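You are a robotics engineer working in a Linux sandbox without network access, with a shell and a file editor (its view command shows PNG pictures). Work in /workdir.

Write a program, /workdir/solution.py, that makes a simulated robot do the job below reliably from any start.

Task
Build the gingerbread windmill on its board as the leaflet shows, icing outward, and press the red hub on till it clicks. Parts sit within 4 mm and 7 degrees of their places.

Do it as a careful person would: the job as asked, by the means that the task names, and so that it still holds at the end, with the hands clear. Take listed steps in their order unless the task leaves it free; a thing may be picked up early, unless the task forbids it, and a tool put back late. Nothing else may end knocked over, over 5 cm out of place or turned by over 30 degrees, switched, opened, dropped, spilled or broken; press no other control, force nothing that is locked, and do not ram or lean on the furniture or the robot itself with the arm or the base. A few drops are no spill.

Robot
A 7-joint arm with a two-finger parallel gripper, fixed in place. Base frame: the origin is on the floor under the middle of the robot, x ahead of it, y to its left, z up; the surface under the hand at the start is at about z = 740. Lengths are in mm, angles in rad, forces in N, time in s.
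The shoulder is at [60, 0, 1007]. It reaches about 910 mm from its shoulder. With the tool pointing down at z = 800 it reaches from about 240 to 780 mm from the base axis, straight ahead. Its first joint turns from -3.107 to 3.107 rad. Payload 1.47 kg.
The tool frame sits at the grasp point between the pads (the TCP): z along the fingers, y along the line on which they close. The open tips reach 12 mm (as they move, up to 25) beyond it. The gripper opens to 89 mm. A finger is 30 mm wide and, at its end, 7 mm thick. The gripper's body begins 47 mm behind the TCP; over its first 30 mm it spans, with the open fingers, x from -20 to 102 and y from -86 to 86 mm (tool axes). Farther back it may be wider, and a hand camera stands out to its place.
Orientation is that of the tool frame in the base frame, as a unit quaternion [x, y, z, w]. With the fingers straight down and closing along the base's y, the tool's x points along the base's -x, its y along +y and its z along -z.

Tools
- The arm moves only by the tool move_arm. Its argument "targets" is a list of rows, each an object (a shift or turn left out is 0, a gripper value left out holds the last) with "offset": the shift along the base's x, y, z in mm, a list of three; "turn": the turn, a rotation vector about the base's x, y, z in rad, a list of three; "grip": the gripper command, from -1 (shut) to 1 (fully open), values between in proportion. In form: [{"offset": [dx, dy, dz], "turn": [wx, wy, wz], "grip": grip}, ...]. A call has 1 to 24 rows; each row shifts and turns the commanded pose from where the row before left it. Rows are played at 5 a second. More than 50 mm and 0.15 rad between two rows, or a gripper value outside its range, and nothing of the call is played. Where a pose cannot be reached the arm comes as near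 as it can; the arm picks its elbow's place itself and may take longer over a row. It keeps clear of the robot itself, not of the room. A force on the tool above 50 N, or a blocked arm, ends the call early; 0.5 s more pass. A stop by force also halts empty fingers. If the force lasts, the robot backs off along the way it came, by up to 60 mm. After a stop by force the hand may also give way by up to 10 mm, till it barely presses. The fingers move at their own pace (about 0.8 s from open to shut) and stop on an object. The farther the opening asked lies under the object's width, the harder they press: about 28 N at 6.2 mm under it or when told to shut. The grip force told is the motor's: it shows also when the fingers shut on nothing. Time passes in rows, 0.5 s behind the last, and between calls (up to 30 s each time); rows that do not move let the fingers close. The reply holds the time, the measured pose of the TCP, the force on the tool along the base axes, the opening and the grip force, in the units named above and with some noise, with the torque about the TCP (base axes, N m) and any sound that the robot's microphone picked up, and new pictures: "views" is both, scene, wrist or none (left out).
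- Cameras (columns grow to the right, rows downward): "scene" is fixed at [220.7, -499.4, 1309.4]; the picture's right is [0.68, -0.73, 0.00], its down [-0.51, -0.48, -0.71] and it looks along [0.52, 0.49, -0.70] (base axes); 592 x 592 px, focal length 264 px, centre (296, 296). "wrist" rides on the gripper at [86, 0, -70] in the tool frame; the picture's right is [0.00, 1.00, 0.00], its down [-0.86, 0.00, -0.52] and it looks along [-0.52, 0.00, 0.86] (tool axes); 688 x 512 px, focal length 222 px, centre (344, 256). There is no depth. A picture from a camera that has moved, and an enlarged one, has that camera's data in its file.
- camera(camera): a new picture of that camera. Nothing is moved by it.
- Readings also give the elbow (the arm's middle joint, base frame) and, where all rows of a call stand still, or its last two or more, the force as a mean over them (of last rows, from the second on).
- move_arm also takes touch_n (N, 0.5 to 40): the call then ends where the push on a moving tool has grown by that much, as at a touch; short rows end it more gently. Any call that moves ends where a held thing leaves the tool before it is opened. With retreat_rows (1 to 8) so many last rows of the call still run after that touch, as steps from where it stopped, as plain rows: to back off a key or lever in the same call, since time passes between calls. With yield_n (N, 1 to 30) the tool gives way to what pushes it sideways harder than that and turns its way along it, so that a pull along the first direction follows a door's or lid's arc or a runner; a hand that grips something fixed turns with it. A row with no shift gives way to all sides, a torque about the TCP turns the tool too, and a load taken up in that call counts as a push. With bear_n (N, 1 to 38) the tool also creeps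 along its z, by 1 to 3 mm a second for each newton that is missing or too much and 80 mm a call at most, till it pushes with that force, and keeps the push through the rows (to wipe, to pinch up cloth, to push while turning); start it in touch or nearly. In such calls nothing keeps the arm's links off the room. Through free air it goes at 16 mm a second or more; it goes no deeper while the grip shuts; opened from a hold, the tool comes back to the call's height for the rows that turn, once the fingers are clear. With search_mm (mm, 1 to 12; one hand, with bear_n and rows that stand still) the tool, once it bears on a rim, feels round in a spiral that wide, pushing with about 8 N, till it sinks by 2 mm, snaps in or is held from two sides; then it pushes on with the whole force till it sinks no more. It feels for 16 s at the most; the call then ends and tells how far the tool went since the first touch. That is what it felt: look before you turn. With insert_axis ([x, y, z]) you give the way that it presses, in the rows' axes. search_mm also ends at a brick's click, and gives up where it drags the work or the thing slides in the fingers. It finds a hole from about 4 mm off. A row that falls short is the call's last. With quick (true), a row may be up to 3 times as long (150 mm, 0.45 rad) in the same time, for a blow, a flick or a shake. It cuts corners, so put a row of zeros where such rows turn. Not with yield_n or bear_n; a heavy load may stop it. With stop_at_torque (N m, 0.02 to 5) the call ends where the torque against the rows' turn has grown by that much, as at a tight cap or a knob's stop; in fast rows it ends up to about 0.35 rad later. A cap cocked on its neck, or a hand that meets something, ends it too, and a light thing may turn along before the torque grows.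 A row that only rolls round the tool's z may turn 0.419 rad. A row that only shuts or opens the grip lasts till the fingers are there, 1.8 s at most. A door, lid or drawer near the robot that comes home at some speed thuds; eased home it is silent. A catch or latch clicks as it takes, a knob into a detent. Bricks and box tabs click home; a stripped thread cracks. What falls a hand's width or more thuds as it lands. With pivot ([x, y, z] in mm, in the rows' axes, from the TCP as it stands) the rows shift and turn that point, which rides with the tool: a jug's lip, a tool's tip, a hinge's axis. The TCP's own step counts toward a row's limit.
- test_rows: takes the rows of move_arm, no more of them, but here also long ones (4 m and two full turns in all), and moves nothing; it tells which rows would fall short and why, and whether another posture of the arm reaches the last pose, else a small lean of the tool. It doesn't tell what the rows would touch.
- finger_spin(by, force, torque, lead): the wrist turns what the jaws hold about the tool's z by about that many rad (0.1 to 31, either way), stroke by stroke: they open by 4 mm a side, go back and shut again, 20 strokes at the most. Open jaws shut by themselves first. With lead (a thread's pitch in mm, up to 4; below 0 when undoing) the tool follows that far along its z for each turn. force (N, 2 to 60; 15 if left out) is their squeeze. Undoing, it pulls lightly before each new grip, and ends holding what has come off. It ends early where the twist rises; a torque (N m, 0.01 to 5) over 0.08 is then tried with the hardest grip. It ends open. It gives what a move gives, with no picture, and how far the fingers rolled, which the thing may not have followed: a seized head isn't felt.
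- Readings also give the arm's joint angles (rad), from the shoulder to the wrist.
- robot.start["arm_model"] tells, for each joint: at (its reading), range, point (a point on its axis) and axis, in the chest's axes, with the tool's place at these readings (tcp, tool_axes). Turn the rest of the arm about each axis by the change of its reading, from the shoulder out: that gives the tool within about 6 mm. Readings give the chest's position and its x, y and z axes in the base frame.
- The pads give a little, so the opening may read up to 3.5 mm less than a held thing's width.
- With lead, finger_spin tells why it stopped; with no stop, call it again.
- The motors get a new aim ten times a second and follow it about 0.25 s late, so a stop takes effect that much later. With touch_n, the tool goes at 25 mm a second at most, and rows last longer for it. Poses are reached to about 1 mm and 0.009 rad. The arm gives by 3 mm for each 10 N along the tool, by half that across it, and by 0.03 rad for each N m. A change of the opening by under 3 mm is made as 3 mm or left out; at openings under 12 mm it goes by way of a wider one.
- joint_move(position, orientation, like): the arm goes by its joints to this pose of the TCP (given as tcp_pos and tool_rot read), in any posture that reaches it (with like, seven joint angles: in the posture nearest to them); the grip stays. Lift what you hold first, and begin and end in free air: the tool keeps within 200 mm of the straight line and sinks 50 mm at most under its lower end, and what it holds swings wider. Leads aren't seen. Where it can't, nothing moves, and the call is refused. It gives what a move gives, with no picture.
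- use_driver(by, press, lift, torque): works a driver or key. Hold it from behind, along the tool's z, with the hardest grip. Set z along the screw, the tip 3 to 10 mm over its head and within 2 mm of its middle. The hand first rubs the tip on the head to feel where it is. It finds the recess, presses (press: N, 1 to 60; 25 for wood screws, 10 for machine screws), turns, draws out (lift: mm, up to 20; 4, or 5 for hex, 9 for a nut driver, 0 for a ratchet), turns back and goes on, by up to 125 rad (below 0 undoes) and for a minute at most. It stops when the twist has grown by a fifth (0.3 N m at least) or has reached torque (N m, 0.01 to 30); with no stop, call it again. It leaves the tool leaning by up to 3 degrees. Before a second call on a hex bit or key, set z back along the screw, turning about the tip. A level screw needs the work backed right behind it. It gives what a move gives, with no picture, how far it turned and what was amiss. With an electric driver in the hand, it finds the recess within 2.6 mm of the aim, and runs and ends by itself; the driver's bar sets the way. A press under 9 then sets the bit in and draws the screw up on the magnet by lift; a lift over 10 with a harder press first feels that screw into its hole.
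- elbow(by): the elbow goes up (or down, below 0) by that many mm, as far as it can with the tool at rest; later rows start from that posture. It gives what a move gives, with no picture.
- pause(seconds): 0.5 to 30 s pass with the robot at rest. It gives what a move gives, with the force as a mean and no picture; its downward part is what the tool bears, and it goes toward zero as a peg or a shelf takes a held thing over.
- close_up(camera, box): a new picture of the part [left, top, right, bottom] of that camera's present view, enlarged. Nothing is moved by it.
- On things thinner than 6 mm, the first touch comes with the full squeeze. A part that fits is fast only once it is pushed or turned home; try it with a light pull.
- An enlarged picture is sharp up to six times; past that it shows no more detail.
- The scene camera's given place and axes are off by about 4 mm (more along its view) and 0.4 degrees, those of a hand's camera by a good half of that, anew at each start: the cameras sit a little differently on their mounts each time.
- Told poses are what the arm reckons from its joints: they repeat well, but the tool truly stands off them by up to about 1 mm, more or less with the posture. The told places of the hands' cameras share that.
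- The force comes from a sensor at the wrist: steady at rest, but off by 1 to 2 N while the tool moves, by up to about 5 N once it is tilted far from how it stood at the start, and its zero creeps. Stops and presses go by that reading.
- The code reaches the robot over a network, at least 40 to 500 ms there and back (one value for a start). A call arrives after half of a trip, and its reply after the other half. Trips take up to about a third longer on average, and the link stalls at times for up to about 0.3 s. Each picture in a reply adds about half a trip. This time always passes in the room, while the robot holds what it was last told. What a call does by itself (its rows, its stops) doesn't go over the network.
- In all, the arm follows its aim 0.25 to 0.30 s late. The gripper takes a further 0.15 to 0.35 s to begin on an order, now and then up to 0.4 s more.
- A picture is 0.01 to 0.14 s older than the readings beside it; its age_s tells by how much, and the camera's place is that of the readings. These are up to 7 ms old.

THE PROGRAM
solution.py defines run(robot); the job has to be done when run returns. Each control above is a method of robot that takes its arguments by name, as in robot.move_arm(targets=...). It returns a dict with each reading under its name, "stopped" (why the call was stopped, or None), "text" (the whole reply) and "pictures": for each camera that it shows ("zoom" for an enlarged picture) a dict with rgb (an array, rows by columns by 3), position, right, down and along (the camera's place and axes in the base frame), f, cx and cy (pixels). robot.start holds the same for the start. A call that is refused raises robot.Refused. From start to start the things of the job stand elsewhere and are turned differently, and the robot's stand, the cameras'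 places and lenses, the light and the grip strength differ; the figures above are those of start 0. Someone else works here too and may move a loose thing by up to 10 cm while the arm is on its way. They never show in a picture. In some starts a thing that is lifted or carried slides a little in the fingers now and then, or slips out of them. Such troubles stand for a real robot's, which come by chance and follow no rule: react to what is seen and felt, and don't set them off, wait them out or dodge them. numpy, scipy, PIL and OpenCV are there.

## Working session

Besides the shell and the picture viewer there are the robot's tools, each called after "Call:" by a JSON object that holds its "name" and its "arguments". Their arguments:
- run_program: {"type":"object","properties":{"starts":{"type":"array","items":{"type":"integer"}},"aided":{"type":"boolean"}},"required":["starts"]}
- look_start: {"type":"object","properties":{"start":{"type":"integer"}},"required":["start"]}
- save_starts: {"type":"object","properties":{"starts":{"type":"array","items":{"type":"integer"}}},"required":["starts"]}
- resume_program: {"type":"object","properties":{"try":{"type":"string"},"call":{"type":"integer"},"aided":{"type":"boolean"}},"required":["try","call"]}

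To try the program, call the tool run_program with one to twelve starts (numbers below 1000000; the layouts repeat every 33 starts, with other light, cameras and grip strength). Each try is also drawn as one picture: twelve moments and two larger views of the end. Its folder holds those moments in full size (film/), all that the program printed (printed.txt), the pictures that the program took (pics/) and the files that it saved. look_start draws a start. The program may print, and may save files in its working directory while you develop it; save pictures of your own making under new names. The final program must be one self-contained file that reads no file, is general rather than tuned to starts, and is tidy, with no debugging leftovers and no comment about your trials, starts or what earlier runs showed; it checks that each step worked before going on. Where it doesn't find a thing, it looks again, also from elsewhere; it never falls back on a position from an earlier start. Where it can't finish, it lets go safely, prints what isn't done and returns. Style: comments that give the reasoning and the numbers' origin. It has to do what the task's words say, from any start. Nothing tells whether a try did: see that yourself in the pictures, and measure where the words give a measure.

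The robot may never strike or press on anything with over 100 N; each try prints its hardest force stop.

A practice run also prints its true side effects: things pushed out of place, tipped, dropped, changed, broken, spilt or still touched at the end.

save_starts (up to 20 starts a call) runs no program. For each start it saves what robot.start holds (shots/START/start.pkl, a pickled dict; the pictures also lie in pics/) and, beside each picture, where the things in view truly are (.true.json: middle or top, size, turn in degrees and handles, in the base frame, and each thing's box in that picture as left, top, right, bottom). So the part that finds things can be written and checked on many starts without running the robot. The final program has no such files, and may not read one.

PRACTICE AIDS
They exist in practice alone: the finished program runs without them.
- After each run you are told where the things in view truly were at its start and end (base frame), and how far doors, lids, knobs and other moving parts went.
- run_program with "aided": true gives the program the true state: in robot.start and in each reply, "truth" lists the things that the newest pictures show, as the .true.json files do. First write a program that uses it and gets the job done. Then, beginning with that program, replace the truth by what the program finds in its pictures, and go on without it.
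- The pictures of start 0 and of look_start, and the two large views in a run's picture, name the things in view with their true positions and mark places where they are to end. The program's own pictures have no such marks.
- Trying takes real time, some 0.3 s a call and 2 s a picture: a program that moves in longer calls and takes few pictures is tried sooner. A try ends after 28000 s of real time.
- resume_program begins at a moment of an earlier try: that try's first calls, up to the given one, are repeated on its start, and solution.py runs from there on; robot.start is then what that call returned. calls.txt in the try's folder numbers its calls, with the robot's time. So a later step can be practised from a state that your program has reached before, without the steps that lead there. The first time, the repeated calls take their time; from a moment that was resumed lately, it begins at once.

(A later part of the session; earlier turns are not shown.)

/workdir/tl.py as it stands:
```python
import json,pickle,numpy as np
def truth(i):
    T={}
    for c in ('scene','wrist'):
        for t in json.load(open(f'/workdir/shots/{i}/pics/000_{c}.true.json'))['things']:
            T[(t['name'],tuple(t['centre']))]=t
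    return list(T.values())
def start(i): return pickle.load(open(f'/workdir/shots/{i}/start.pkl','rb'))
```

```bash
cd /workdir && cat src/k_seats.py src/l_job.py devh.py mk.py s1.py s4.py rf.py fake.py t4.py lib.py
```

```text
# ------------------------------------------------------- what the leaflet shows

# pose: of the part on the board (or on a tray); out: the shift that frees it; anchors: the parts that it goes onto.
Seat = collections.namedtuple("Seat", "name kind pose out anchors tray", defaults=[None])


def pair_of(kind, make, out, anchors=()):
    """The seats of a left and a right part; `make` gives the pose for the side's sign along the board's x."""
    return [Seat(f"{side} {kind}", kind, make(sign), out, [a.replace("*", side) for a in anchors])
            for side, sign in (("left", -1), ("right", 1))]


def roof_pose(sign):
    """A roof lies on the gables' 45 degree slopes, with its eave in their notches at (56.2, 98.2)."""
    return frame((sign * 56.2, 30, 98.2), sign * EY, (-sign, 0, 1)) @ pose(-HALF * EY)


WALLS, GABLES = ["left wall", "right wall"], ["front gable", "back gable"]
STEPS = [
    pair_of("wall", lambda s: pose((34 * s, 30, 0), EZ * s * np.pi / 2), 7 * EZ),
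    [Seat("front gable", "gable", pose((0, -6, 0)), 100 * EZ, WALLS),
     Seat("back gable", "gable", pose((0, 66, 0), EZ * np.pi), 100 * EZ, WALLS)],
    [Seat("axle", "axle", pose((0, -9.5, RIDGE)), -86 * EY, GABLES)],
    [Seat("sail", "sail", pose((0, -9.5 - COLLAR - HALF, RIDGE)), -(PIN - COLLAR) * EY, ["axle"])],
    [Seat("hub", "hub", pose((0, -9.5 - STUB, RIDGE)), -(PIN - STUB) * EY, ["axle"])],
    pair_of("roof", roof_pose, 8 * EZ, GABLES),
    [Seat("stick", "stick", pose((0, 30, 158.3)), 6 * EZ, GABLES)],
    pair_of("fork", lambda s: pose((108 * s, 45, 0)), 7 * EZ),
    pair_of("point", lambda s: pose((108 * s, 45, 0), EZ * np.pi / 2), 72 * EZ, ["* fork"]),
    pair_of("fence", lambda s: pose((103 * s, -75, 0)), 7 * EZ),
    pair_of("sack", lambda s: pose((30 * s, -82, 0)), 5 * EZ)]
SEATS = {seat.name: seat for step in STEPS for seat in step}


def twins(kind):
    """Turns after which a part looks the same (some of them, where it is round)."""
    flips = [np.eye(4), pose(turn=EZ * np.pi)]
    quarters = [pose(turn=EY * k * np.pi / 2) for k in range(4)]
    rolls = [pose(turn=EY * a * DEG) for a in (0, 20, -20, 40, -40)]
    return dict(fork=flips, point=flips, fence=flips, axle=quarters, hub=rolls,
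                sail=[a @ b for a in quarters for b in flips], stick=[a @ b for a in rolls[:3] for b in flips],
                sack=[pose(turn=EZ * a * DEG) for a in range(0, 360, 30)]).get(kind, flips[:1])


def releases(kind):
    """Where, seen from its seat, a part may be let go, and what that costs."""
    if kind == "roof":
        # A finger is under the roof, so it is set into the notches steeper and falls the last bit.
        return [(0.6 * (a / 20) ** 2, pose((0, HALF, 2 * HALF * np.sin(a * DEG)), EX * a * DEG) @ pose(-HALF * EY))
                for a in (4, 10, 15, 20, 25, 30, 36)]
    lifts = (0, 2, 4) if kind in ("stick", "point") else (0,)
    return [(0.08 * lift, pose(EZ * lift) @ twin) for lift in lifts for twin in twins(kind)]


@functools.lru_cache(maxsize=None)
def contacts(name, anchor):
    """The points of an anchor, in its own frame, that a seated part touches or nearly so."""
    seat, other = SEATS[name], SEATS[anchor]
    part = apply(inv(other.pose) @ seat.pose, SOLIDS[seat.kind].cloud)
    points = SOLIDS[other.kind].cloud
    return points[np.argsort(cKDTree(part).query(points)[0])[:40]]

# ------------------------------------------------------------------- the job

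class Job:
    def __init__(self, robot):
        self.rig = Rig(robot)
        self.survey = Survey(self.rig)
        self.built = {}         # the part in each filled seat

    @property
    def board(self):
        return self.survey.board

    def seat_pose(self, seat):
        """Where a seat is now: the parts have some play, and the seat goes with those that it lies on."""
        if not seat.anchors:
            return (seat.tray or self.board).at() @ seat.pose
        drawn = np.vstack([apply(SEATS[a].pose, contacts(seat.name, a)) for a in seat.anchors])
        real = np.vstack([apply(self.built[a].at(), contacts(seat.name, a)) for a in seat.anchors])
        turn = Rotation.align_vectors(real - real.mean(0), drawn - drawn.mean(0))[0]
        return pose(real.mean(0), turn.as_rotvec()) @ shifted(seat.pose, -drawn.mean(0))

    def way_out(self, seat):
        return self.seat_pose(seat)[:3, :3] @ seat.pose[:3, :3].T @ unit(seat.out)

    def rests(self, kind):
        """Empty grooves of the trays, in which a part can wait to be taken in another way."""
        for tray, packing in zip(self.survey.trays, PACKING):
            for groove in set(packing) & set(GROOVES):
                spot, (half, height) = pose((*packing[groove], 0)), GROOVES[groove]
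                if all(gap(part.at(self.rig.tool), tray.at() @ spot)[0] > 80 for part in self.survey.parts):
                    for way in (0, np.pi):
                        if kind == "hub":       # it lies on the edges of the two rails
                            place = pose(EZ * (height + np.sqrt(12 ** 2 - SLOT ** 2)), EZ * (way + np.pi / 2)) @ pose(8 * EY)
                            yield Seat("rack", kind, spot @ place, 3 * EZ, [], tray)
                        elif kind in GROOVES and GROOVES[kind][1] >= height and (kind != "sail" or half == 70):
                            yield Seat("rack", kind, spot @ pose(EZ * RESTING.get(kind, (0,))[0], EZ * way), height * EZ, [], tray)

    # Choosing what to do

    def pick_end(self, part, at=None):
        at = part.at() if at is None else at
        turns = twins(part.name) if part.name in ("hub", "stick", "sack") else [np.eye(4)]
        return End(self.rig, [Berth(0, at @ turn, 30 * EZ) for turn in turns], [part])

    def drop_end(self, seat, part=None):
        at, out = self.seat_pose(seat), self.way_out(seat) * (np.linalg.norm(seat.out) + STANDOFF)
        offsets = [(0, twin) for twin in twins(seat.kind)] if seat.tray else releases(seat.kind)
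        return End(self.rig, [Berth(cost, at @ offset, out, offset) for cost, offset in offsets], [part])

    def by_way_of_a_rest(self, part, pick, drop):
        """The first carry of two, with the cost of both."""
        first_grasps, options = grasps_of("hub ends" if part.name == "hub" else part.name), []
        middle = (pick.berths[0].pose + drop.berths[0].pose) / 2
        for rest in sorted(self.rests(part.name), key=lambda r: np.linalg.norm((self.seat_pose(r) - middle)[:3, 3])):
            second = plan(grasps_of(part.name), self.pick_end(part, self.seat_pose(rest)), drop)
            first = plan(first_grasps, pick, self.drop_end(rest, part)) if second.grasp else second
            options.append((first.cost + second.cost, part, rest, first))
            if options[-1][0] < 2.5:
                break
        return min(options, key=lambda o: o[0], default=(np.inf,))

    def choose(self, seats):
        """The farther seat comes first, since the hand leans in from the robot's side; with it the part that
        leaves an easy second one."""
        seats = sorted(seats, key=lambda seat: -gap(self.seat_pose(seat), pose(self.rig.arm.shoulder))[0])
        kind = seats[0].kind
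        parts = [p for p in self.survey.parts if p.name == kind and p not in self.built.values()]
        picks, drops = [self.pick_end(part) for part in parts], [self.drop_end(seat) for seat in seats]
        options = []
        for k, part in enumerate(parts):
            # The posts of the hub's cradle leave only its two ends to the fingers.
            if kind != "hub" or abs(part.at()[2, 3] - TRAY_TOP - RESTING["hub"][0]) > 2:
                first = plan(grasps_of(kind), picks[k], drops[0])
                second = plan(grasps_of(kind), picks[1 - k], drops[1]).cost if len(parts) == len(seats) == 2 else 0
                options.append((first.cost + min(second, 50), part, seats[0], first))
        if not any(np.isfinite(option[0]) for option in options):
            options = [self.by_way_of_a_rest(part, pick, drops[0]) for part, pick in zip(parts, picks)]
        best = min(options, key=lambda o: o[0], default=(np.inf,))
        if not np.isfinite(best[0]):
            raise Trouble(f"the arm has no way to bring the {seats[0].name} to its place")
        return best[1:]

    # Taking a part

    def aim_at(self, part):
        """Fit a part, and the tray with the others on it, from above the grasp. Tells whether it was there."""
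        rig, base = self.rig, part.parent
        view = rig.picture(apply(part.at(), part.solid.cloud) + np.random.default_rng(0).uniform(-50, 50, part.solid.cloud.shape))
        if base is None:
            return rig.fit([view], [part], {part: spread((4, 4, 0.7), (0.3, 0.3, 2))}).cover[part] > 0.5
        free = {base: spread((2, 2, 1), (0.1, 0.1, 0.4)), part: spread((0.7, 0.4, 0.2), (0.2, 0.1, 0.4))}
        return rig.fit([view], [t for t in rig.things if t.rides_on(base)], free).cover[part] > 0.5

    def take(self, part, grasp, stance):
        rig = self.rig
        part.place = part.place @ inv(part.at()) @ stance.berth.pose
        rig.jaws(grasp.width + PLAY)
        rig.travel(backed(part.at() @ grasp.pose, grasp), stance.q)
        if not self.aim_at(part):
            raise Trouble(f"the {part.name} is not where it was seen")
        goal = part.at() @ grasp.pose
        rig.glide((goal @ pose(-EZ * (grasp.depth + 3)), 6))
        if not rig.glide((goal @ pose(-EZ * 4), 3), touch_n=4):
            raise Trouble(f"the fingers met something on their way to the {part.name}")
        rig.glide((goal, 2))
        # The pads centre and square the part; what is left of the miss lies in their plane.
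        miss = twist(inv(rig.tool) @ goal) * (1, 0, 1, 0, 1, 0)
        rig.jaws(0)
        if abs(rig.opening - grasp.width + 1) > 2.5:
            raise Trouble(f"the jaws read {rig.opening:.1f} mm on the {part.name}")
        rig.hold.place = pose(EZ * (reach_of_tips(grasp.width) - 8))
        part.place, part.parent = inv(rig.hold.place) @ pose(miss[:3], miss[3:]) @ inv(grasp.pose), rig.hold
        part.width, rig.held = grasp.width, part
        if not rig.glide((shifted(rig.tool, stance.berth.out), 4), touch_n=8):
            raise Trouble(f"the {part.name} does not come out")

    # Setting it down

    def observe(self, seat, part, free):
        """Each camera shows the part and its seat in one picture, so the arm's own errors drop out."""
        rig, base = self.rig, seat.tray or self.board
        both = np.vstack([apply(at, part.solid.corners) for at in (part.at(rig.tool), self.seat_pose(seat))])
        area = np.vstack([both + way for way in np.r_[np.eye(3), -np.eye(3)] * 35])
        views = [rig.picture(area), rig.picture(area, rig.scene)]
        free = {**free, base: spread((1.2, 1.2, 0.7), (0.1, 0.1, 0.3)), rig.scene: spread(1, 0.1)}
        free.update({self.built[a]: spread((0.6, 0.6, 0.2), 0.4) for a in seat.anchors})
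        return rig.fit(views, [part] + [t for t in rig.things if t.rides_on(base) and t is not part], free)

    def advance(self, goal, way, start, touch):
        """Bring the held part along a way to a goal, from `start` mm before it. Tells how far it falls short."""
        rig, part = self.rig, self.rig.held
        ahead = part.solid.cloud @ goal[:3, :3].T @ way
        tip = part.solid.cloud[ahead < ahead.min() + 1].mean(0)
        # The arm leaves small turns undone, so each stage steers the part's leading end and not the tool.
        for left in np.r_[np.linspace(start, 2, 2 + int(start / 20)), -1]:
            miss = apply(goal, tip) + way * left - apply(part.at(rig.tool), tip)
            if not rig.glide((shifted(rig.tool, miss), 1.5 if left > 0 else 0.7), touch_n=touch):
                break
        return (apply(part.at(rig.tool), tip) - apply(goal, tip)) @ way

    def put(self, seat, grasp, stance):
        rig, part, offset = self.rig, self.rig.held, stance.berth.tag
        rig.travel(shifted(stance.berth.pose, stance.berth.out) @ inv(part.at(np.eye(4))), stance.q)
        self.observe(seat, part, {rig.hold: spread((2, 0.3, 2), (0.5, 1.5, 0.5))})
        goal, way, depth = self.seat_pose(seat) @ offset, self.way_out(seat), np.linalg.norm(seat.out)
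        rig.glide((shifted(goal, way * (depth + 6)) @ inv(part.at(np.eye(4))), 3))
        left = self.advance(goal, way, depth + 2, 3)
        if left > 2:
            raise Trouble(f"the {seat.name} stops {left:.0f} mm short of its seat")
        rig.let_go()
        rig.jaws(grasp.width + PLAY)
        rig.glide((backed(rig.tool, grasp), 5))
        base = seat.tray or self.board
        part.place, part.parent = inv(base.at()) @ self.seat_pose(seat), base
        if not seat.tray:
            self.built[seat.name] = part
        self.observe(seat, part, {part: spread(1, 1)})

    def build(self, steps=STEPS):
        for step in steps:
            while seats := [seat for seat in step if seat.name not in self.built]:
                part, seat, way = self.choose(seats)
                self.take(part, way.grasp, way.pick)
                self.put(seat, way.grasp, way.drop)

# ======== development harness (not part of the final program)
import pickle, time, base64, traceback, re, zlib
from PIL import Image
np.set_printoptions(precision=2, suppress=True, linewidth=200)
DEV = dict(n=0, fits=0, t=0, save=True)

class Spy:
    def __init__(s, robot): s.r = robot; s.start = robot.start; s.Refused = robot.Refused
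    def __getattr__(s, name):
        f = getattr(s.r, name)
        def call(**k):
            r = f(**k); DEV['n'] += 1; DEV['t'] = r.get('t', DEV['t']); DEV['last'] = r
            txt = [l for l in r['text'].split('\n') if not re.match(r'(t|tcp_pos|tool_rot|ft_force|torque|opening|finger_force|joint angles|elbow|chest \w+):', l)]
            if name in ('move_arm', 'joint_move', 'pause'):
                F = np.array(r['ft_force'])
                odd = [l for l in txt if re.search('sound|click|thud|crack|short|stop|left|slid', l, re.I)]
                if r['stopped'] or odd or np.linalg.norm(F) > 3 or DEV.get('all'):
                    print('   #%d %s F' % (DEV['n'], name), F, 'open %.1f' % r['opening'], ' | '.join(odd or [str(r['stopped'])])[:130])
            return r
        return call

def overlay(fit, vi):
    v = fit.views[vi]; im = np.clip(v.rgb, 0, 255).astype(np.uint8).copy()
    for p in fit.probes:
        if p.view is v and hasattr(p, 'trust'):
            for px, t, c in zip(p.pixels, p.trust, p.contour):
                cv2.circle(im, tuple(np.round(px * 8).astype(int)), 6, ((0, 255, 0) if c else (0, 255, 255)) if t > .15 else (255, 0, 255), -1, cv2.LINE_AA, 3)
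    return im

_fit = Rig.fit
def fit_(self, views, seen, free, **o):
    was = {b: b.place for b in free}; t = time.process_time()
    DEV['fits'] += 1
    if DEV['save']: keep_fit('fit%03d.pkl' % DEV['fits'], self, views, seen, free)
    f = _fit(self, views, seen, free, **o)
    d = lambda b: ' '.join('%.1f' % x for x in twist(inv(was[b]) @ b.place) * [1, 1, 1, 57.3, 57.3, 57.3])
    main = set(free) | {seen[0]}
    print('  fit%d #%d' % (DEV['fits'], DEV['n']), '; '.join('%s[%s]' % (b.name, d(b)) for b in free), '| sup', ' '.join('%s %.2f/%d c%.2f' % (b.name, f.support[b], f.length[b], f.cover[b]) for b in seen if b in main), '%.1fs' % (time.process_time() - t))
    if DEV['save'] and views: Image.fromarray(np.hstack([np.pad(overlay(f, k), ((0, 592 - views[k].size[1]), (0, 0), (0, 0))) for k in range(len(views))[-3:]])).save('fit%03d.jpg' % DEV['fits'], quality=88)
    return f
Rig.fit = fit_

def solid_key(s):
    for k, v in list(SOLIDS.items()) + [('tray0', TRAYS[0]), ('tray1', TRAYS[1]), ('leaflet', LEAFLET)]:
        if v is s: return k

def keep_fit(name, rig, views, seen, free):
    B = list(dict.fromkeys(rig.things + list(seen) + list(free) + [rig.hold, rig.wrist, rig.scene]))
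    ix = lambda b: b if b is None or b is HAND else B.index(b)
    pickle.dump(dict(bodies=[(b.name, solid_key(b.solid), b.place, ix(b.parent)) for b in B], things=[ix(b) for b in rig.things], seen=[ix(b) for b in seen], free={ix(b): s for b, s in free.items()},
                     views=[(cv2.imencode('.jpg', np.clip(v.rgb * .7, 0, 255).astype(np.uint8), [1, 97, cv2.IMWRITE_JPEG_SAMPLING_FACTOR, cv2.IMWRITE_JPEG_SAMPLING_FACTOR_444])[1], v.f, v.centre, ix(v.mount), v.tool, [(b.solid.faces, b.parent) for b in v.robot]) for v in views]), open(name, 'wb'))

def dump(job):
    rig = job.rig; ix = lambda b: None if b is None else rig.things.index(b)
    sv = job.survey
    return dict(n=DEV['n'], start={k: v for k, v in DEV['start'].items() if k in ('arm_model', 'chest position', 'chest axes')},
                cams={c.name: (c.f, c.size, c.place, c.white) for c in (rig.wrist, rig.scene)},
                things=[(b.name, solid_key(b.solid), b.place, ix(b.parent)) for b in rig.things], board=ix(sv.board), leaflet=ix(sv.leaflet),
                trays=[ix(b) for b in sv.trays], parts=[ix(b) for b in sv.parts], built={k: ix(b) for k, b in job.built.items()})

def restore(robot, S):
    st = dict(robot.start); st.update(S['start']); st['pictures'] = {n: dict(f=c[0], rgb=np.zeros((c[1][1], c[1][0], 3), np.uint8), position=EX, right=EX, along=EZ) for n, c in S['cams'].items()}
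    robot.start = DEV['start'] = st; job = Job(robot); rig = job.rig; sv = job.survey; DEV['n'] = S['n']
    so = dict(SOLIDS, tray0=TRAYS[0], tray1=TRAYS[1], leaflet=LEAFLET)
    T = rig.things = [Body(n, so[k], p) for n, k, p, _ in S['things']]
    for b, (_, _, _, par) in zip(T, S['things']): b.parent = None if par is None else T[par]
    for c in (rig.wrist, rig.scene): c.place, c.white = S['cams'][c.name][2:]
    sv.board, sv.leaflet = T[S['board']], None if S['leaflet'] is None else T[S['leaflet']]
    sv.trays, sv.parts, job.built = [T[i] for i in S['trays']], [T[i] for i in S['parts']], {k: T[i] for k, i in S['built'].items()}
    return job

def wrap(cls, name, say):
    f = getattr(cls, name)
    def g(self, *a, **k):
        msg = say(self, *a, **k)
        if msg: print(msg)
        return f(self, *a, **k)
    setattr(cls, name, g)

def at_choose(job, seats):
    if job.rig.held is None:
        job.rig.read(job.rig.robot.pause(seconds=0.5))
        pickle.dump(dump(job), open('state_%d.pkl' % DEV['n'], 'wb'))
    return '== %s at call %d t %.0f' % (seats[0].name if len(seats) == 1 else seats[0].kind, DEV['n'], DEV['t'])
wrap(Job, 'choose', at_choose)
tl = lambda T: np.degrees(np.arccos(np.clip(-T[2, 2], -1, 1)))
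wrap(Job, 'take', lambda j, part, g, s, *a: ' take %s g %.2f at %s depth %.0f cost %.2f tilt %.0f q %s' % (part.name, g.cost, g.pose[:3, 3], g.depth, s.cost, tl(s.berth.pose @ g.pose), s.q))
wrap(Job, 'put', lambda j, seat, g, s, *a: ' put %s cost %.2f tilt %.0f q %s' % (seat.name, s.cost, tl(s.berth.pose @ g.pose), s.q))

_run = globals().get('run')
def run(robot):
    robot = Spy(robot); DEV['start'] = robot.start
    try:
        if STATE: job = restore(robot, pickle.loads(zlib.decompress(base64.b64decode(STATE))))
        else: job = Job(robot)
        DEV['job'] = job
        script(job)
    except Exception:
        print('\n'.join(l for l in traceback.format_exc().split('\n') if '~~' not in l and '^^' not in l)[-500:])
    print('END call', DEV['n'], 't', DEV['t'])
# mk.py script.py [state.pkl] : build a development solution.py
import sys,glob,base64,zlib
s=''.join(open(f).read() for f in sorted(glob.glob('/workdir/src/[a-w]_*.py')))
st=base64.b64encode(zlib.compress(open(sys.argv[2],'rb').read())).decode() if len(sys.argv)>2 else ''
open('/workdir/solution.py','w').write(s+open('/workdir/devh.py').read()+'\nSTATE = %r\n'%st+open(sys.argv[1]).read())
def script(job):
    job.survey.begin()
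    print('mount', twist(inv(MOUNT) @ job.rig.wrist.place) * [1, 1, 1, 57.3, 57.3, 57.3])
    job.build(STEPS[:4])
def script(job):
    rig = job.rig
    job.build(STEPS[:5])
    at_choose(job, [SEATS['hub']])
    DEV['all'] = True
    axle, hub, gable = (job.built[n] for n in ('axle', 'hub', 'front gable'))
    front = apply(inv(axle.at()) @ hub.at(), (0, -16, 0)); back = apply(inv(axle.at()) @ gable.at(), (0, HALF, RIDGE))
    print('front', front, 'back', back)
    span = back[1] - front[1]
    def tool(opening, up=6.0, side=1): return axle.at() @ frame((0, (front[1] + back[1]) / 2 + 0.5, up + reach_of_tips(opening)), side * EX, -EZ)
    rig.jaws(span + 10)
    side = min((1, -1), key=lambda s: rig.arm.postures(tool(span + 10, 40, s)[None])[1][0])
    goal = tool(span + 10, 40, side)
    rig.travel(goal, rig.arm.postures(goal[None])[0][0])
    job.observe(SEATS['hub'], hub, {hub: spread(1, 1)})
    rig.glide((tool(span + 10, 10, side), 4), touch_n=3)
    for op in (span + 4,):
        rig.glide((tool(op, 6, side), 1), touch_n=2)
        rig.jaws(op)
    rig.glide((tool(span, 6, side), 1))
    rig.picture(apply(hub.at(), hub.solid.corners * 3), rig.scene); rig.picture(apply(hub.at(), hub.solid.corners * 3))
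    for op in (span - 1, span - 5, 0):
        rig.jaws(op); print(DEV['last']['finger_force'], rig.opening)
        rig.picture(apply(hub.at(), hub.solid.corners * 3))
    print(rig.text)
    rig.jaws(span + 10)
    rig.glide((tool(span + 10, 40, side), 4))
    job.observe(SEATS['hub'], hub, {hub: spread(1, 1)})
# replay of saved fits
from lib import *
from dev2 import overlay
SO=dict(SOLIDS,tray0=TRAYS[0],tray1=TRAYS[1],leaflet=LEAFLET)
class R:
    def __init__(s,f):
        D=pickle.load(open(f,'rb')); B=s.B=[Body(n,SO.get(k),p) for n,k,p,_ in D['bodies']]
        for b,(_,_,_,par) in zip(B,D['bodies']): b.parent=None if par is None else HAND if isinstance(par,str) else B[par]
        s.things=[B[i] for i in D['things']]; s.seen=[B[i] for i in D['seen']]; s.free={B[i]:v for i,v in D['free'].items()}; s.was={b:b.place for b in B}; s.views=[]
        for im,f,c,m,tool,rob in D['views']:
            v=View.__new__(View); v.rgb=cv2.imdecode(im,1).astype(np.float32)/.7; v.f,v.centre,v.mount,v.tool=f,c,B[m],tool; v.size=np.array(v.rgb.shape[1::-1]); v.robot=[]
            for faces,par in rob:
                so=Solid(); so.faces=faces; P=np.vstack([x[0][0] for x in faces]); so.edges=[(p,p,EX,EX,'hand',False,False) for p in P]; v.robot.append(Body('r',so.done(),np.eye(4),HAND if par else None))
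            s.views.append(v)
        s.by={b.name:b for b in B}
    def reset(s):
        for b,p in s.was.items(): b.place=p
    def fit(s,vi=None,seen=None,free=None,reset=True,**o):
        if reset: s.reset()
        free=free or s.free; s.f=Fit(s.views if vi is None else [s.views[i] for i in vi],seen or s.seen,free,lambda v:s.things+v.robot,**o)
        return '; '.join('%s%s'%(b.name,twist(inv(s.was[b])@b.place)*[1,1,1,57.3,57.3,57.3]) for b in free)+' sup '+' '.join('%s %.2f/c%.2f'%(b.name,s.f.support[b],s.f.cover[b]) for b in s.f.seen)
# kinematic stand-in for offline checks of planning and travel
from lib import *
import sys,traceback
class Refused(Exception): pass
class Fake:
    Refused=Refused
    def __init__(s,i):
        s.start=start(i); s.arm=Arm(s.start); s.arm.low[:]=np.array(s.start['arm_model']['range'])[:,0]; s.arm.high[:]=np.array(s.start['arm_model']['range'])[:,1]; s.arm.low[3]=.42
        s.q=np.array(s.start['joint angles']); s.T=s.arm.forward(s.q[None])[0][0]; s.open=89; s.width=0; s.n=0; s.job=None
    def reply(s):
        s.n+=1
        return dict(tcp_pos=s.T[:3,3].tolist(),tool_rot=Rotation.from_matrix(s.T[:3,:3]).as_quat().tolist(),opening=s.open,ft_force=[0,0,0],torque=[0,0,0],stopped=None,text='',**{'joint angles':s.q.tolist()})
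    def move_arm(s,targets,**o):
        for r in targets:
            T=s.T.copy(); T[:3,3]+=r.get('offset',0); T[:3,:3]=pose(turn=r.get('turn',(0,0,0)))[:3,:3]@T[:3,:3]
            q,ok=s.arm.follow(T[None],s.q[None].copy())
            if not ok[0]: print('    FALLS SHORT',q[0])
            s.q,s.T=q[0],T
            if 'grip' in r: s.open=max((r['grip']+1)*44.5,s.width-1)
        return s.reply()
    def joint_move(s,position,orientation,like=None):
        s.T=pose(position,Rotation.from_quat(orientation).as_rotvec()); s.q=np.array(like); return s.reply()
    def pause(s,seconds): return s.reply()
def world(i):
    job=Job(Fake(i)); B,tr,sk=true_layout(i); sv=job.survey; job.rig.robot.job=job
    sv.board=Body('board',SOLIDS['board'],B); sv.trays=[Body('tray',TRAYS[k],tr[k]) for k in (0,1)]
    sv.parts=[Body(n,SOLIDS[n],rack_pose(PACKING[k],n),sv.trays[k]) for k in (0,1) for n in PACKING[k]]
    sv.parts+=[Body('sack',SOLIDS['sack'],pose((*q['centre'][:2],740))) for q in sk]
    job.rig.things=[sv.board]+sv.trays+sv.parts
    L=pickle.load(open('/workdir/leaflets.pkl','rb')) if os.path.exists('/workdir/leaflets.pkl') else {}
    d=(B[:3,3]-job.rig.arm.shoulder)*(1,1,0); h=heading(d)
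    sv.leaflet=Body('leaflet',LEAFLET,L[i%33] if i%33 in L and i%33!=19 else pose(B[:3,3]+level(h)*230-6*EZ,EZ*(h-np.pi/2))); job.rig.things.append(sv.leaflet)
    return job
def tilt(T): return np.degrees(np.arccos(np.clip(-T[2,2],-1,1)))
# whole sequence on the kinematic stand-in
from fake import *
Job.aim_at=lambda s,p:True
class FF:
    support=collections.defaultdict(lambda:1.0)
Job.observe=lambda s,*a,**k:FF
V='-v' in sys.argv
for i in (map(int,[a for a in sys.argv[1:] if a!='-v'])):
    job=world(i); rig=job.rig; t0=time.time(); out=[]
    for step in STEPS:
        while seats:=[s for s in step if s.name not in job.built]:
            t=time.time(); seat=None
            try:
                part,seat,w=job.choose(seats)
                if V: print(i,'%-12s cost %.2f (g %.2f p %.2f d %.2f) at'%(seat.name,w.cost,w.grasp.cost,w.pick.cost,w.drop.cost),w.grasp.pose[:3,3],'depth %.0f tilt %.0f %.0f'%(w.grasp.depth,tilt(w.pick.berth.pose@w.grasp.pose),tilt(w.drop.berth.pose@w.grasp.pose)),'%.1fs'%(time.time()-t))
                if w.cost>2.5 or (seat.tray and seat.kind!='hub'): out.append('%s %s %.1f'%(seat.kind,seat.name[:4],w.cost))
                rig.robot.width=w.grasp.width
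                job.take(part,w.grasp,w.pick); job.put(seat,w.grasp,w.drop)
            except Trouble as e:
                out.append('!! %s: %s [%s]'%(seat and seat.name,e,[f.name for f in traceback.extract_tb(sys.exc_info()[2])][1]))
                if seat is None or seat.tray: seat=max(seats,key=lambda s:gap(job.seat_pose(s),pose(rig.arm.shoulder))[0]); part=[p for p in job.survey.parts if p.name==seat.kind and p not in job.built.values()][0]
                rig.held=None; part.place,part.parent=seat.pose,job.board; job.built[seat.name]=part
                rig.robot.q=np.array(start(i)['joint angles']); rig.robot.T=rig.arm.forward(rig.robot.q[None])[0][0]; rig.read(rig.robot.reply())
    print(i,'%.0fs'%(time.time()-t0),rig.robot.n,'calls;','; '.join(out),flush=True)
import glob,pickle,time,os
for _f in sorted(glob.glob('/workdir/src/[a-w]_*.py')): exec(compile(open(_f).read(),_f,'exec'))
np.set_printoptions(precision=2,suppress=True,linewidth=170)
from tl import truth,start
from vis import mont
def true_layout(i):
    T=truth(i); g=lambda n:[t for t in T if n in t['name']]
    b=g('windmill board')[0]; B=pose((*b['centre'][:2],754),EZ*b['yaw']*DEG)
    gs=sorted(g('gable'),key=lambda t:-heading(t['centre']))
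    trays=[pose((*t['centre'][:2],748),EZ*t['yaw']*DEG)@pose((-PACKING[k]['gable'][0],-PACKING[k]['gable'][1],0)) for k,t in enumerate(gs)]
    return B,trays,g('sack')
```

```bash
cd /workdir && ls runs/018_start0 runs/018_start0/pics && cat runs/018_start0/printed.txt | tail -50 && tail -30 runs/018_start0/calls.txt
```

```text
runs/018_start0:
calls.txt
film
film.png
fit001.jpg
fit001.pkl
fit002.jpg
fit002.pkl
fit003.jpg
fit003.pkl
fit004.jpg
fit004.pkl
fit005.jpg
fit005.pkl
pics
printed.txt
solution.py
state_209.pkl
state_232.pkl

runs/018_start0/pics:
256_zoom.json
256_zoom.png
265_zoom.json
265_zoom.png
266_zoom.json
266_zoom.png
274_zoom.json
274_zoom.png
275_zoom.json
275_zoom.png
281_zoom.json
281_zoom.png
282_zoom.json
282_zoom.png
287_zoom.json
287_zoom.png
288_zoom.json
288_zoom.png
290_zoom.json
290_zoom.png
293_zoom.json
293_zoom.png
295_zoom.json
295_zoom.png
298_zoom.json
298_zoom.png
299_zoom.json
299_zoom.png
== hub at call 209 t 359
 take hub g 0.66 at [ -0.   -23.87  14.44] depth 20 cost 0.21 tilt 9 q [-0.64  0.8   0.05  1.4   0.15  0.99  1.32]
  fit1 #214 tray[-0.6 -0.3 -0.5 0.1 -0.0 0.0]; hub[0.3 -0.3 -0.1 0.0 0.0 -0.0] | sup tray 0.56/544 c0.95 hub 0.59/85 c0.67 0.2s
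 put hub cost 0.04 tilt 10 q [0.1  0.2  0.   2.01 0.01 1.11 0.08]
  fit2 #223 hold[0.7 -0.0 -0.1 -0.0 -0.1 0.0]; board[0.3 -0.0 0.0 -0.0 0.0 -0.0]; scene[-1.1 1.0 2.0 0.1 0.0 -0.0]; axle[0.0 -0.2 -0.1 0.2 0.0 0.1] | sup hub 0.67/86 c0.69 board 0.85/1811 c0.98 axle 0.78/215 c0.73 0.9s
  fit3 #231 hub[0.2 -1.8 -1.2 -0.0 -0.0 -0.1]; board[-0.6 -0.2 0.2 -0.1 -0.1 -0.0]; scene[-0.1 1.1 -0.9 0.1 0.0 -0.1]; axle[0.1 0.2 -0.2 0.4 0.0 -0.2] | sup hub 0.76/104 c0.93 board 0.90/1659 c0.98 axle 0.82/212 c0.81 0.9s
front [  0.28 -47.52  -0.68] back [-0.78  9.21  0.75]
   #233 move_arm F [-0.6  0.  -0.3] open 67.0 None
   #234 move_arm F [-0.3  0.9 -0.1] open 67.0 None
   #235 joint_move F [-0.1  0.3  0. ] open 67.0 None
   #236 move_arm F [-0.3  0.5 -0.5] open 67.0 None
  fit4 #238 hub[-0.3 -0.0 0.2 0.1 -0.0 0.2]; board[0.1 -0.1 -0.7 0.1 -0.0 0.1]; scene[0.8 0.1 1.3 -0.0 -0.1 -0.0]; axle[-0.4 0.3 0.1 0.3 -0.0 0.3] | sup hub 0.54/65 c0.78 board 0.91/2007 c0.94 axle 0.78/299 c0.79 0.8s
   #239 move_arm F [-0.7  0.2 -0.4] open 67.0 None
   #240 move_arm F [-0.5  0.1 -0.3] open 67.0 None
   #241 move_arm F [-0.3  0.5  0. ] open 60.7 None
   #242 move_arm F [-0.3 -0.2 -0.3] open 60.7 None
   #245 move_arm F [-0.4  0.1  0.5] open 55.5 None
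0.1 55.5
   #247 move_arm F [-0.1  0.1  1.2] open 53.6 None
5.1 53.6
   #249 move_arm F [-0.1  0.2  2.3] open 53.6 None
28.3 53.6
t: 423.0
tcp_pos: [486.5, 45.3, 899.0]
tool_rot: [0.698, 0.716, -0.01, -0.005]
ft_force: [-0.1, 0.2, 2.3]
mean force: [-0.12, 0.16, 2.28]
torque: [-0.07, -0.07, -0.01]
opening: 53.6
finger_force: 28.3
joint angles: [0.065, -0.033, 0.044, 2.281, -0.005, 0.916, -1.484]
elbow: [102.1, 5.0, 1302.0]
joints allow a turn about the tool's z of: [4.538, -1.571]
chest position: [-0.1, 0.0, 1006.8]
chest axes: [[1.0, 0.0, 0.0], [0.0, 1.0, 0.0], [0.0, 0.0, 1.0]]
   #251 move_arm F [-0.4 -0.1 -0.4] open 67.0 None
   #252 move_arm F [-0.2  0.  -0.1] open 67.0 None
  fit5 #254 hub[-0.4 1.8 -0.0 0.0 0.0 0.1]; board[-0.5 0.6 -0.1 -0.2 0.0 0.1]; scene[0.5 1.3 -1.0 0.1 -0.0 -0.1]; axle[-0.1 0.9 -0.0 0.2 0.0 0.0] | sup hub 0.58/59 c0.86 board 0.91/2064 c0.93 axle 0.77/299 c0.80 0.8s
END call 254 t 427.2
225 388.1 s move_arm
226 390.5 s move_arm
227 392.3 s move_arm
228 393.9 s move_arm
229 396.0 s move_arm
230 396.1 s close_up
231 396.5 s close_up
232 398.7 s pause
233 400.2 s move_arm
234 401.9 s move_arm
235 404.6 s joint_move
236 405.7 s move_arm
237 405.9 s close_up
238 406.2 s close_up
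239 409.6 s move_arm
240 411.0 s move_arm
241 412.3 s move_arm
242 413.4 s move_arm
243 413.6 s close_up
244 413.9 s close_up
245 415.3 s move_arm
246 415.5 s close_up
247 416.9 s move_arm
248 417.1 s close_up
249 423.0 s move_arm
250 423.2 s close_up
251 424.6 s move_arm
252 427.2 s move_arm
253 427.3 s close_up
254 427.7 s close_up
```

```bash
cd /workdir && python3 mont.py v/m.png 3 runs/018_start0/pics/{287,288,290,293,295,299}_zoom.png; cat mont.py; ls start0 start0/pics pics | head -60
```

```text
import sys,glob
from PIL import Image
out=sys.argv[1]; cols=int(sys.argv[2]); fs=sys.argv[3:]
ims=[Image.open(f).convert('RGB') for f in fs]
w=max(i.size[0] for i in ims); h=max(i.size[1] for i in ims)
M=Image.new('RGB',(w*cols,h*((len(ims)+cols-1)//cols)))
for k,im in enumerate(ims): M.paste(im,((k%cols)*w,(k//cols)*h))
M.save(out)
pics:

start0:
pics

start0/pics:
000_scene.json
000_scene.png
000_wrist.json
000_wrist.png
```

View /workdir/v/m.png

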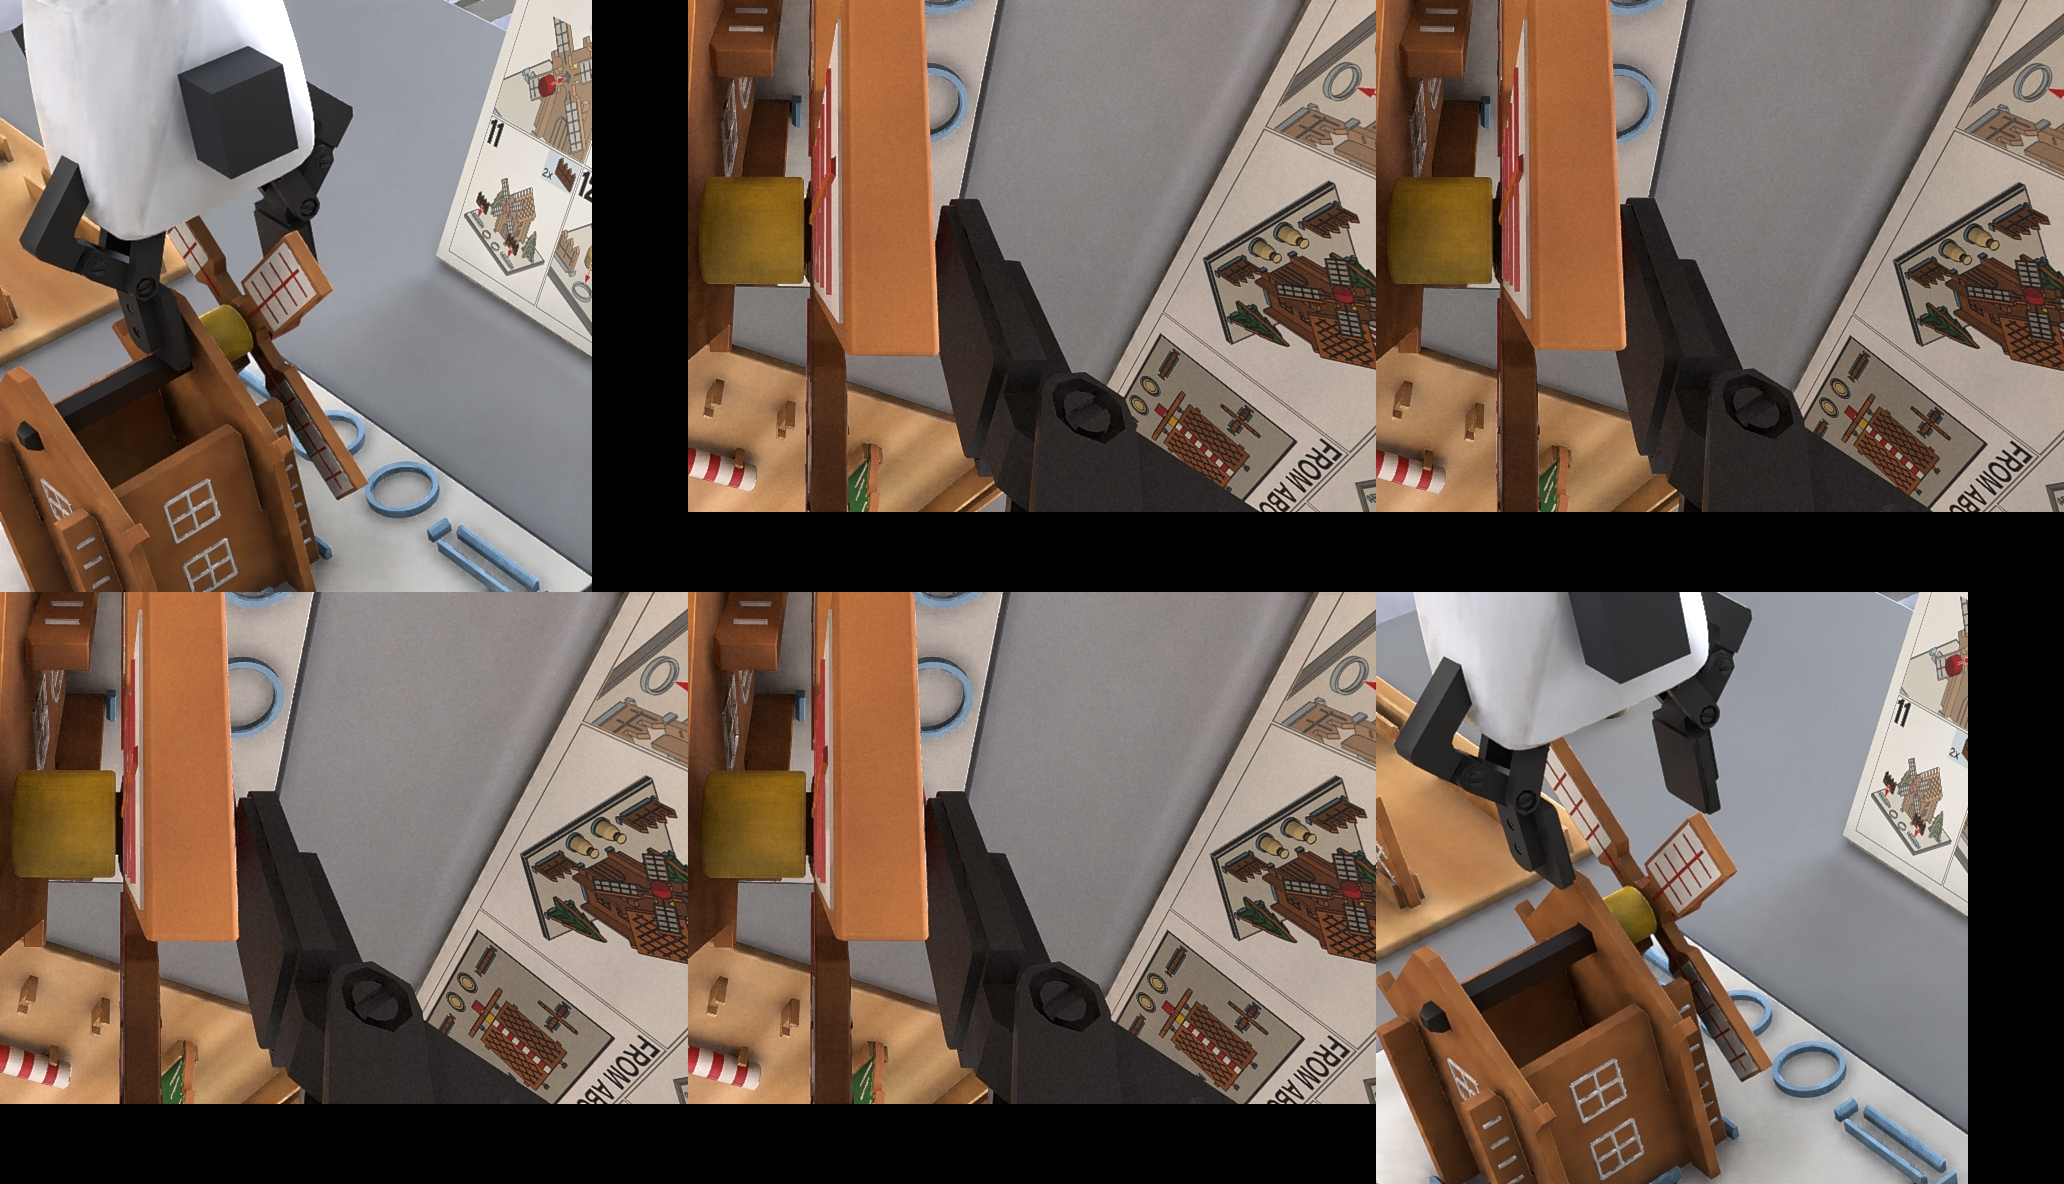

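```bash
cd /workdir && ls -la v | head -80; ls runs; python3 -c "
from tl import *
import json
for t in truth(0): print(json.dumps(t)[:400])
"
```

```text
total 13760
drwxr-xr-x 2 agent agent    4096 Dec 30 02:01 .
drwxr-xr-x 9 agent agent    4096 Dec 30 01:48 ..
-rw-r--r-- 1 agent agent 2061066 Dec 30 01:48 a.png
-rw-r--r-- 1 agent agent  416066 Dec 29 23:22 b.png
-rw-r--r-- 1 agent agent 2164824 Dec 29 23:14 c.png
-rw-r--r-- 1 agent agent 3261938 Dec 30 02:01 m.png
-rw-r--r-- 1 agent agent 3177722 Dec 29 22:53 m_s.png
-rw-r--r-- 1 agent agent 2988617 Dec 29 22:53 m_w.png
003_start0
004_start0
005_start0
006_start0
007_start0
008_start0
009_start0
010_start12
010_start17
010_start2
010_start20
010_start22
010_start25
010_start27
010_start3
010_start31
010_start9
011_start0
012_start0
013_start0
014_start0
015_start0
016_start0
017_start0
018_start0
{"name": "iced windmill board", "centre": [455.0, 43.0, 750.0], "size": [300.0, 220.0, 21.0], "yaw": 91.0, "tilt": 0, "foot_top_z": [740.0, 761.0], "box": [184, 169, 361, 277]}
{"name": "gingerbread wall", "centre": [473.0, 494.0, 798.0], "size": [110.0, 7.0, 100.0], "yaw": -90.0, "tilt": 0, "foot_top_z": [748.0, 848.0], "box": [483, 236, 586, 268]}
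{"name": "gingerbread gable", "centre": [557.0, 508.0, 823.0], "size": [133.0, 7.0, 150.0], "yaw": -90.0, "tilt": 0, "foot_top_z": [748.0, 898.0], "box": [476, 272, 573, 328]}
{"name": "gingerbread roof", "centre": [473.0, 344.0, 785.0], "size": [100.0, 7.0, 74.0], "yaw": -90.0, "tilt": 0, "foot_top_z": [748.0, 822.0], "box": [410, 237, 480, 259]}
{"name": "forked gingerbread tree", "centre": [387.0, 519.0, 784.0], "size": [60.0, 7.0, 72.0], "yaw": -90.0, "tilt": 0, "foot_top_z": [748.0, 820.0], "box": [526, 193, 588, 211]}
{"name": "pointed gingerbread tree", "centre": [388.0, 419.0, 794.0], "size": [60.0, 7.0, 92.0], "yaw": -90.0, "tilt": 0, "foot_top_z": [748.0, 840.0], "box": [470, 193, 523, 215]}
{"name": "gingerbread fence", "centre": [388.0, 319.0, 769.0], "size": [66.0, 7.0, 43.0], "yaw": -90.0, "tilt": 0, "foot_top_z": [748.0, 791.0], "box": [413, 194, 459, 205]}
{"name": "marzipan sack", "centre": [680.0, 412.0, 759.0], "size": [28.0, 28.0, 38.0], "yaw": -41.0, "tilt": 0, "foot_top_z": [740.0, 778.0]}
{"name": "gingerbread wall", "centre": [610.0, -320.0, 798.0], "size": [110.0, 7.0, 100.0], "yaw": -114.0, "tilt": 0, "foot_top_z": [748.0, 848.0], "box": [60, 287, 161, 334]}
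{"name": "gingerbread gable", "centre": [546.0, -461.0, 823.0], "size": [133.0, 7.0, 150.0], "yaw": -114.0, "tilt": 0, "foot_top_z": [748.0, 898.0], "box": [0, 262, 85, 316]}
{"name": "gingerbread roof", "centre": [469.0, -426.0, 785.0], "size": [100.0, 7.0, 74.0], "yaw": -114.0, "tilt": 0, "foot_top_z": [748.0, 822.0], "box": [0, 228, 76, 267]}
{"name": "forked gingerbread tree", "centre": [530.0, -290.0, 784.0], "size": [60.0, 7.0, 72.0], "yaw": -114.0, "tilt": 0, "foot_top_z": [748.0, 820.0], "box": [92, 259, 147, 287]}
{"name": "pointed gingerbread tree", "centre": [383.0, -410.0, 794.0], "size": [60.0, 7.0, 92.0], "yaw": -114.0, "tilt": 0, "foot_top_z": [748.0, 840.0], "box": [0, 187, 43, 207]}
{"name": "gingerbread fence", "centre": [314.0, -367.0, 769.0], "size": [66.0, 7.0, 43.0], "yaw": -114.0, "tilt": 0, "foot_top_z": [748.0, 791.0], "box": [0, 145, 42, 165]}
{"name": "marzipan sack", "centre": [255.0, 220.0, 759.0], "size": [28.0, 28.0, 38.0], "yaw": -117.0, "tilt": 0, "foot_top_z": [740.0, 778.0], "box": [372, 93, 394, 117]}
{"name": "gingerbread sail cross", "centre": [558.0, 342.0, 822.0], "size": [147.0, 7.0, 147.0], "yaw": -90.0, "tilt": 0, "foot_top_z": [748.0, 895.0], "box": [394, 275, 493, 327]}
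```

```bash
cd /workdir && ls runs/00[3-9]_start0/pics | head -120; cat runs/003_start0/printed.txt | head -20
```

```text
runs/003_start0/pics:
000_scene.json
000_scene.png
000_wrist.json
000_wrist.png
001_zoom.json
001_zoom.png
002_zoom.json
002_zoom.png
003_zoom.json
003_zoom.png
004_zoom.json
004_zoom.png
005_zoom.json
005_zoom.png
006_zoom.json
006_zoom.png
007_zoom.json
007_zoom.png
008_zoom.json
008_zoom.png
009_zoom.json
009_zoom.png

runs/004_start0/pics:
000_scene.json
000_scene.png
000_wrist.json
000_wrist.png
002_wrist.json
002_wrist.png
003_scene.json
003_scene.png
004_zoom.json
004_zoom.png
005_zoom.json
005_zoom.png
006_zoom.json
006_zoom.png
007_zoom.json
007_zoom.png

runs/005_start0/pics:
000_scene.json
000_scene.png
000_wrist.json
000_wrist.png
002_wrist.json
002_wrist.png
003_zoom.json
003_zoom.png
004_zoom.json
004_zoom.png
005_zoom.json
005_zoom.png
006_zoom.json
006_zoom.png
007_zoom.json
007_zoom.png
008_zoom.json
008_zoom.png
009_zoom.json
009_zoom.png
010_zoom.json
010_zoom.png
011_zoom.json
011_zoom.png
012_zoom.json
012_zoom.png
014_zoom.json
014_zoom.png
015_zoom.json
015_zoom.png
016_zoom.json
016_zoom.png
017_zoom.json
017_zoom.png

runs/006_start0/pics:
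000_scene.json
000_scene.png
000_wrist.json
000_wrist.png
002_zoom.json
002_zoom.png
003_zoom.json
003_zoom.png
004_zoom.json
004_zoom.png
005_zoom.json
005_zoom.png
008_zoom.json
008_zoom.png
009_zoom.json
009_zoom.png
010_zoom.json
010_zoom.png
011_zoom.json
011_zoom.png
014_zoom.json
014_zoom.png
015_zoom.json
015_zoom.png
017_zoom.json
017_zoom.png
018_zoom.json
018_zoom.png
021_zoom.json
021_zoom.png
022_zoom.json
022_zoom.png
024_zoom.json
024_zoom.png
025_zoom.json
025_zoom.png
028_zoom.json
028_zoom.png
029_zoom.json
029_zoom.png
030_zoom.json
3.70 times; it has an f, cx and cy of its own
{'position': array([ 220.7, -499.4, 1309.4]), 'right': array([ 0.6835, -0.7299,  0.    ]), 'down': array([-0.5107, -0.4782, -0.7145]), 'along': array([ 0.5215,  0.4884, -0.6996]), 'f': 978.2, 'cx': 207.2, 'cy': 484.7, 'age_s': 0.028, 'rgb': (592, 592, 3)}
{'position': array([ 220.7, -499.4, 1309.4]), 'right': array([ 0.6835, -0.7299,  0.    ]), 'down': array([-0.5107, -0.4782, -0.7145]), 'along': array([ 0.5215,  0.4884, -0.6996]), 'f': 1956.4, 'cx': 303.4, 'cy': 932.4, 'age_s': 0.032, 'rgb': (592, 592, 3)}
{'position': array([ 220.7, -499.4, 1309.4]), 'right': array([ 0.6835, -0.7299,  0.    ]), 'down': array([-0.5107, -0.4782, -0.7145]), 'along': array([ 0.5215,  0.4884, -0.6996]), 'f': 1956.4, 'cx': -140.6, 'cy': 858.4, 'age_s': 0.049, 'rgb': (592, 592, 3)}
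{'position': array([ 220.7, -499.4, 1309.4]), 'right': array([ 0.6835, -0.7299,  0.    ]), 'down': array([-0.5107, -0.4782, -0.7145]), 'along': array([ 0.5215,  0.4884, -0.6996]), 'f': 1956.4, 'cx': 414.4, 'cy': 599.4, 'age_s': 0.039, 'rgb': (592, 592, 3)}
{'position': array([ 220.7, -499.4, 1309.4]), 'right': array([ 0.6835, -0.7299,  0.    ]), 'down': array([-0.5107, -0.4782, -0.7145]), 'along': array([ 0.5215,  0.4884, -0.6996]), 'f': 1956.4, 'cx': -29.6, 'cy': 451.4, 'age_s': 0.033, 'rgb': (592, 592, 3)}
{'position': array([ 220.7, -499.4, 1309.4]), 'right': array([ 0.6835, -0.7299,  0.    ]), 'down': array([-0.5107, -0.4782, -0.7145]), 'along': array([ 0.5215,  0.4884, -0.6996]), 'f': 1203.9, 'cx': 664.9, 'cy': 232.2, 'age_s': 0.05, 'rgb': (592, 592, 3)}
{'position': array([ 220.7, -499.4, 1309.4]), 'right': array([ 0.6835, -0.7299,  0.    ]), 'down': array([-0.5107, -0.4782, -0.7145]), 'along': array([ 0.5215,  0.4884, -0.6996]), 'f': 782.6, 'cx': 210.2, 'cy': 3.0, 'age_s': 0.05, 'rgb': (592, 592, 3)}
{'position': array([ 220.7, -499.4, 1309.4]), 'right': array([ 0.6835, -0.7299,  0.    ]), 'down': array([-0.5107, -0.4782, -0.7145]), 'along': array([ 0.5215,  0.4884, -0.6996]), 'f': 1117.9, 'cx': 913.4, 'cy': 448.2, 'age_s': 0.024, 'rgb': (592, 592, 3)}
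{'position': array([ 278.8,  161.3, 1142.4]), 'right': array([-0.0013,  1.    , -0.0012]), 'down': array([0.8563, 0.0017, 0.5164]), 'along': array([ 5.165e-01, -3.000e-04, -8.563e-01]), 'f': 726.8, 'cx': 570.1, 'cy': 357.6, 'age_s': 0.041, 'rgb': (512, 688, 3)}
['Refused', 'start']
```

```bash
cd /workdir && python3 mont.py v/m.png 3 runs/005_start0/pics/{002_wrist,003_zoom,004_zoom,005_zoom,006_zoom,007_zoom,008_zoom,009_zoom,010_zoom}.png
```

```text
(no output)
```

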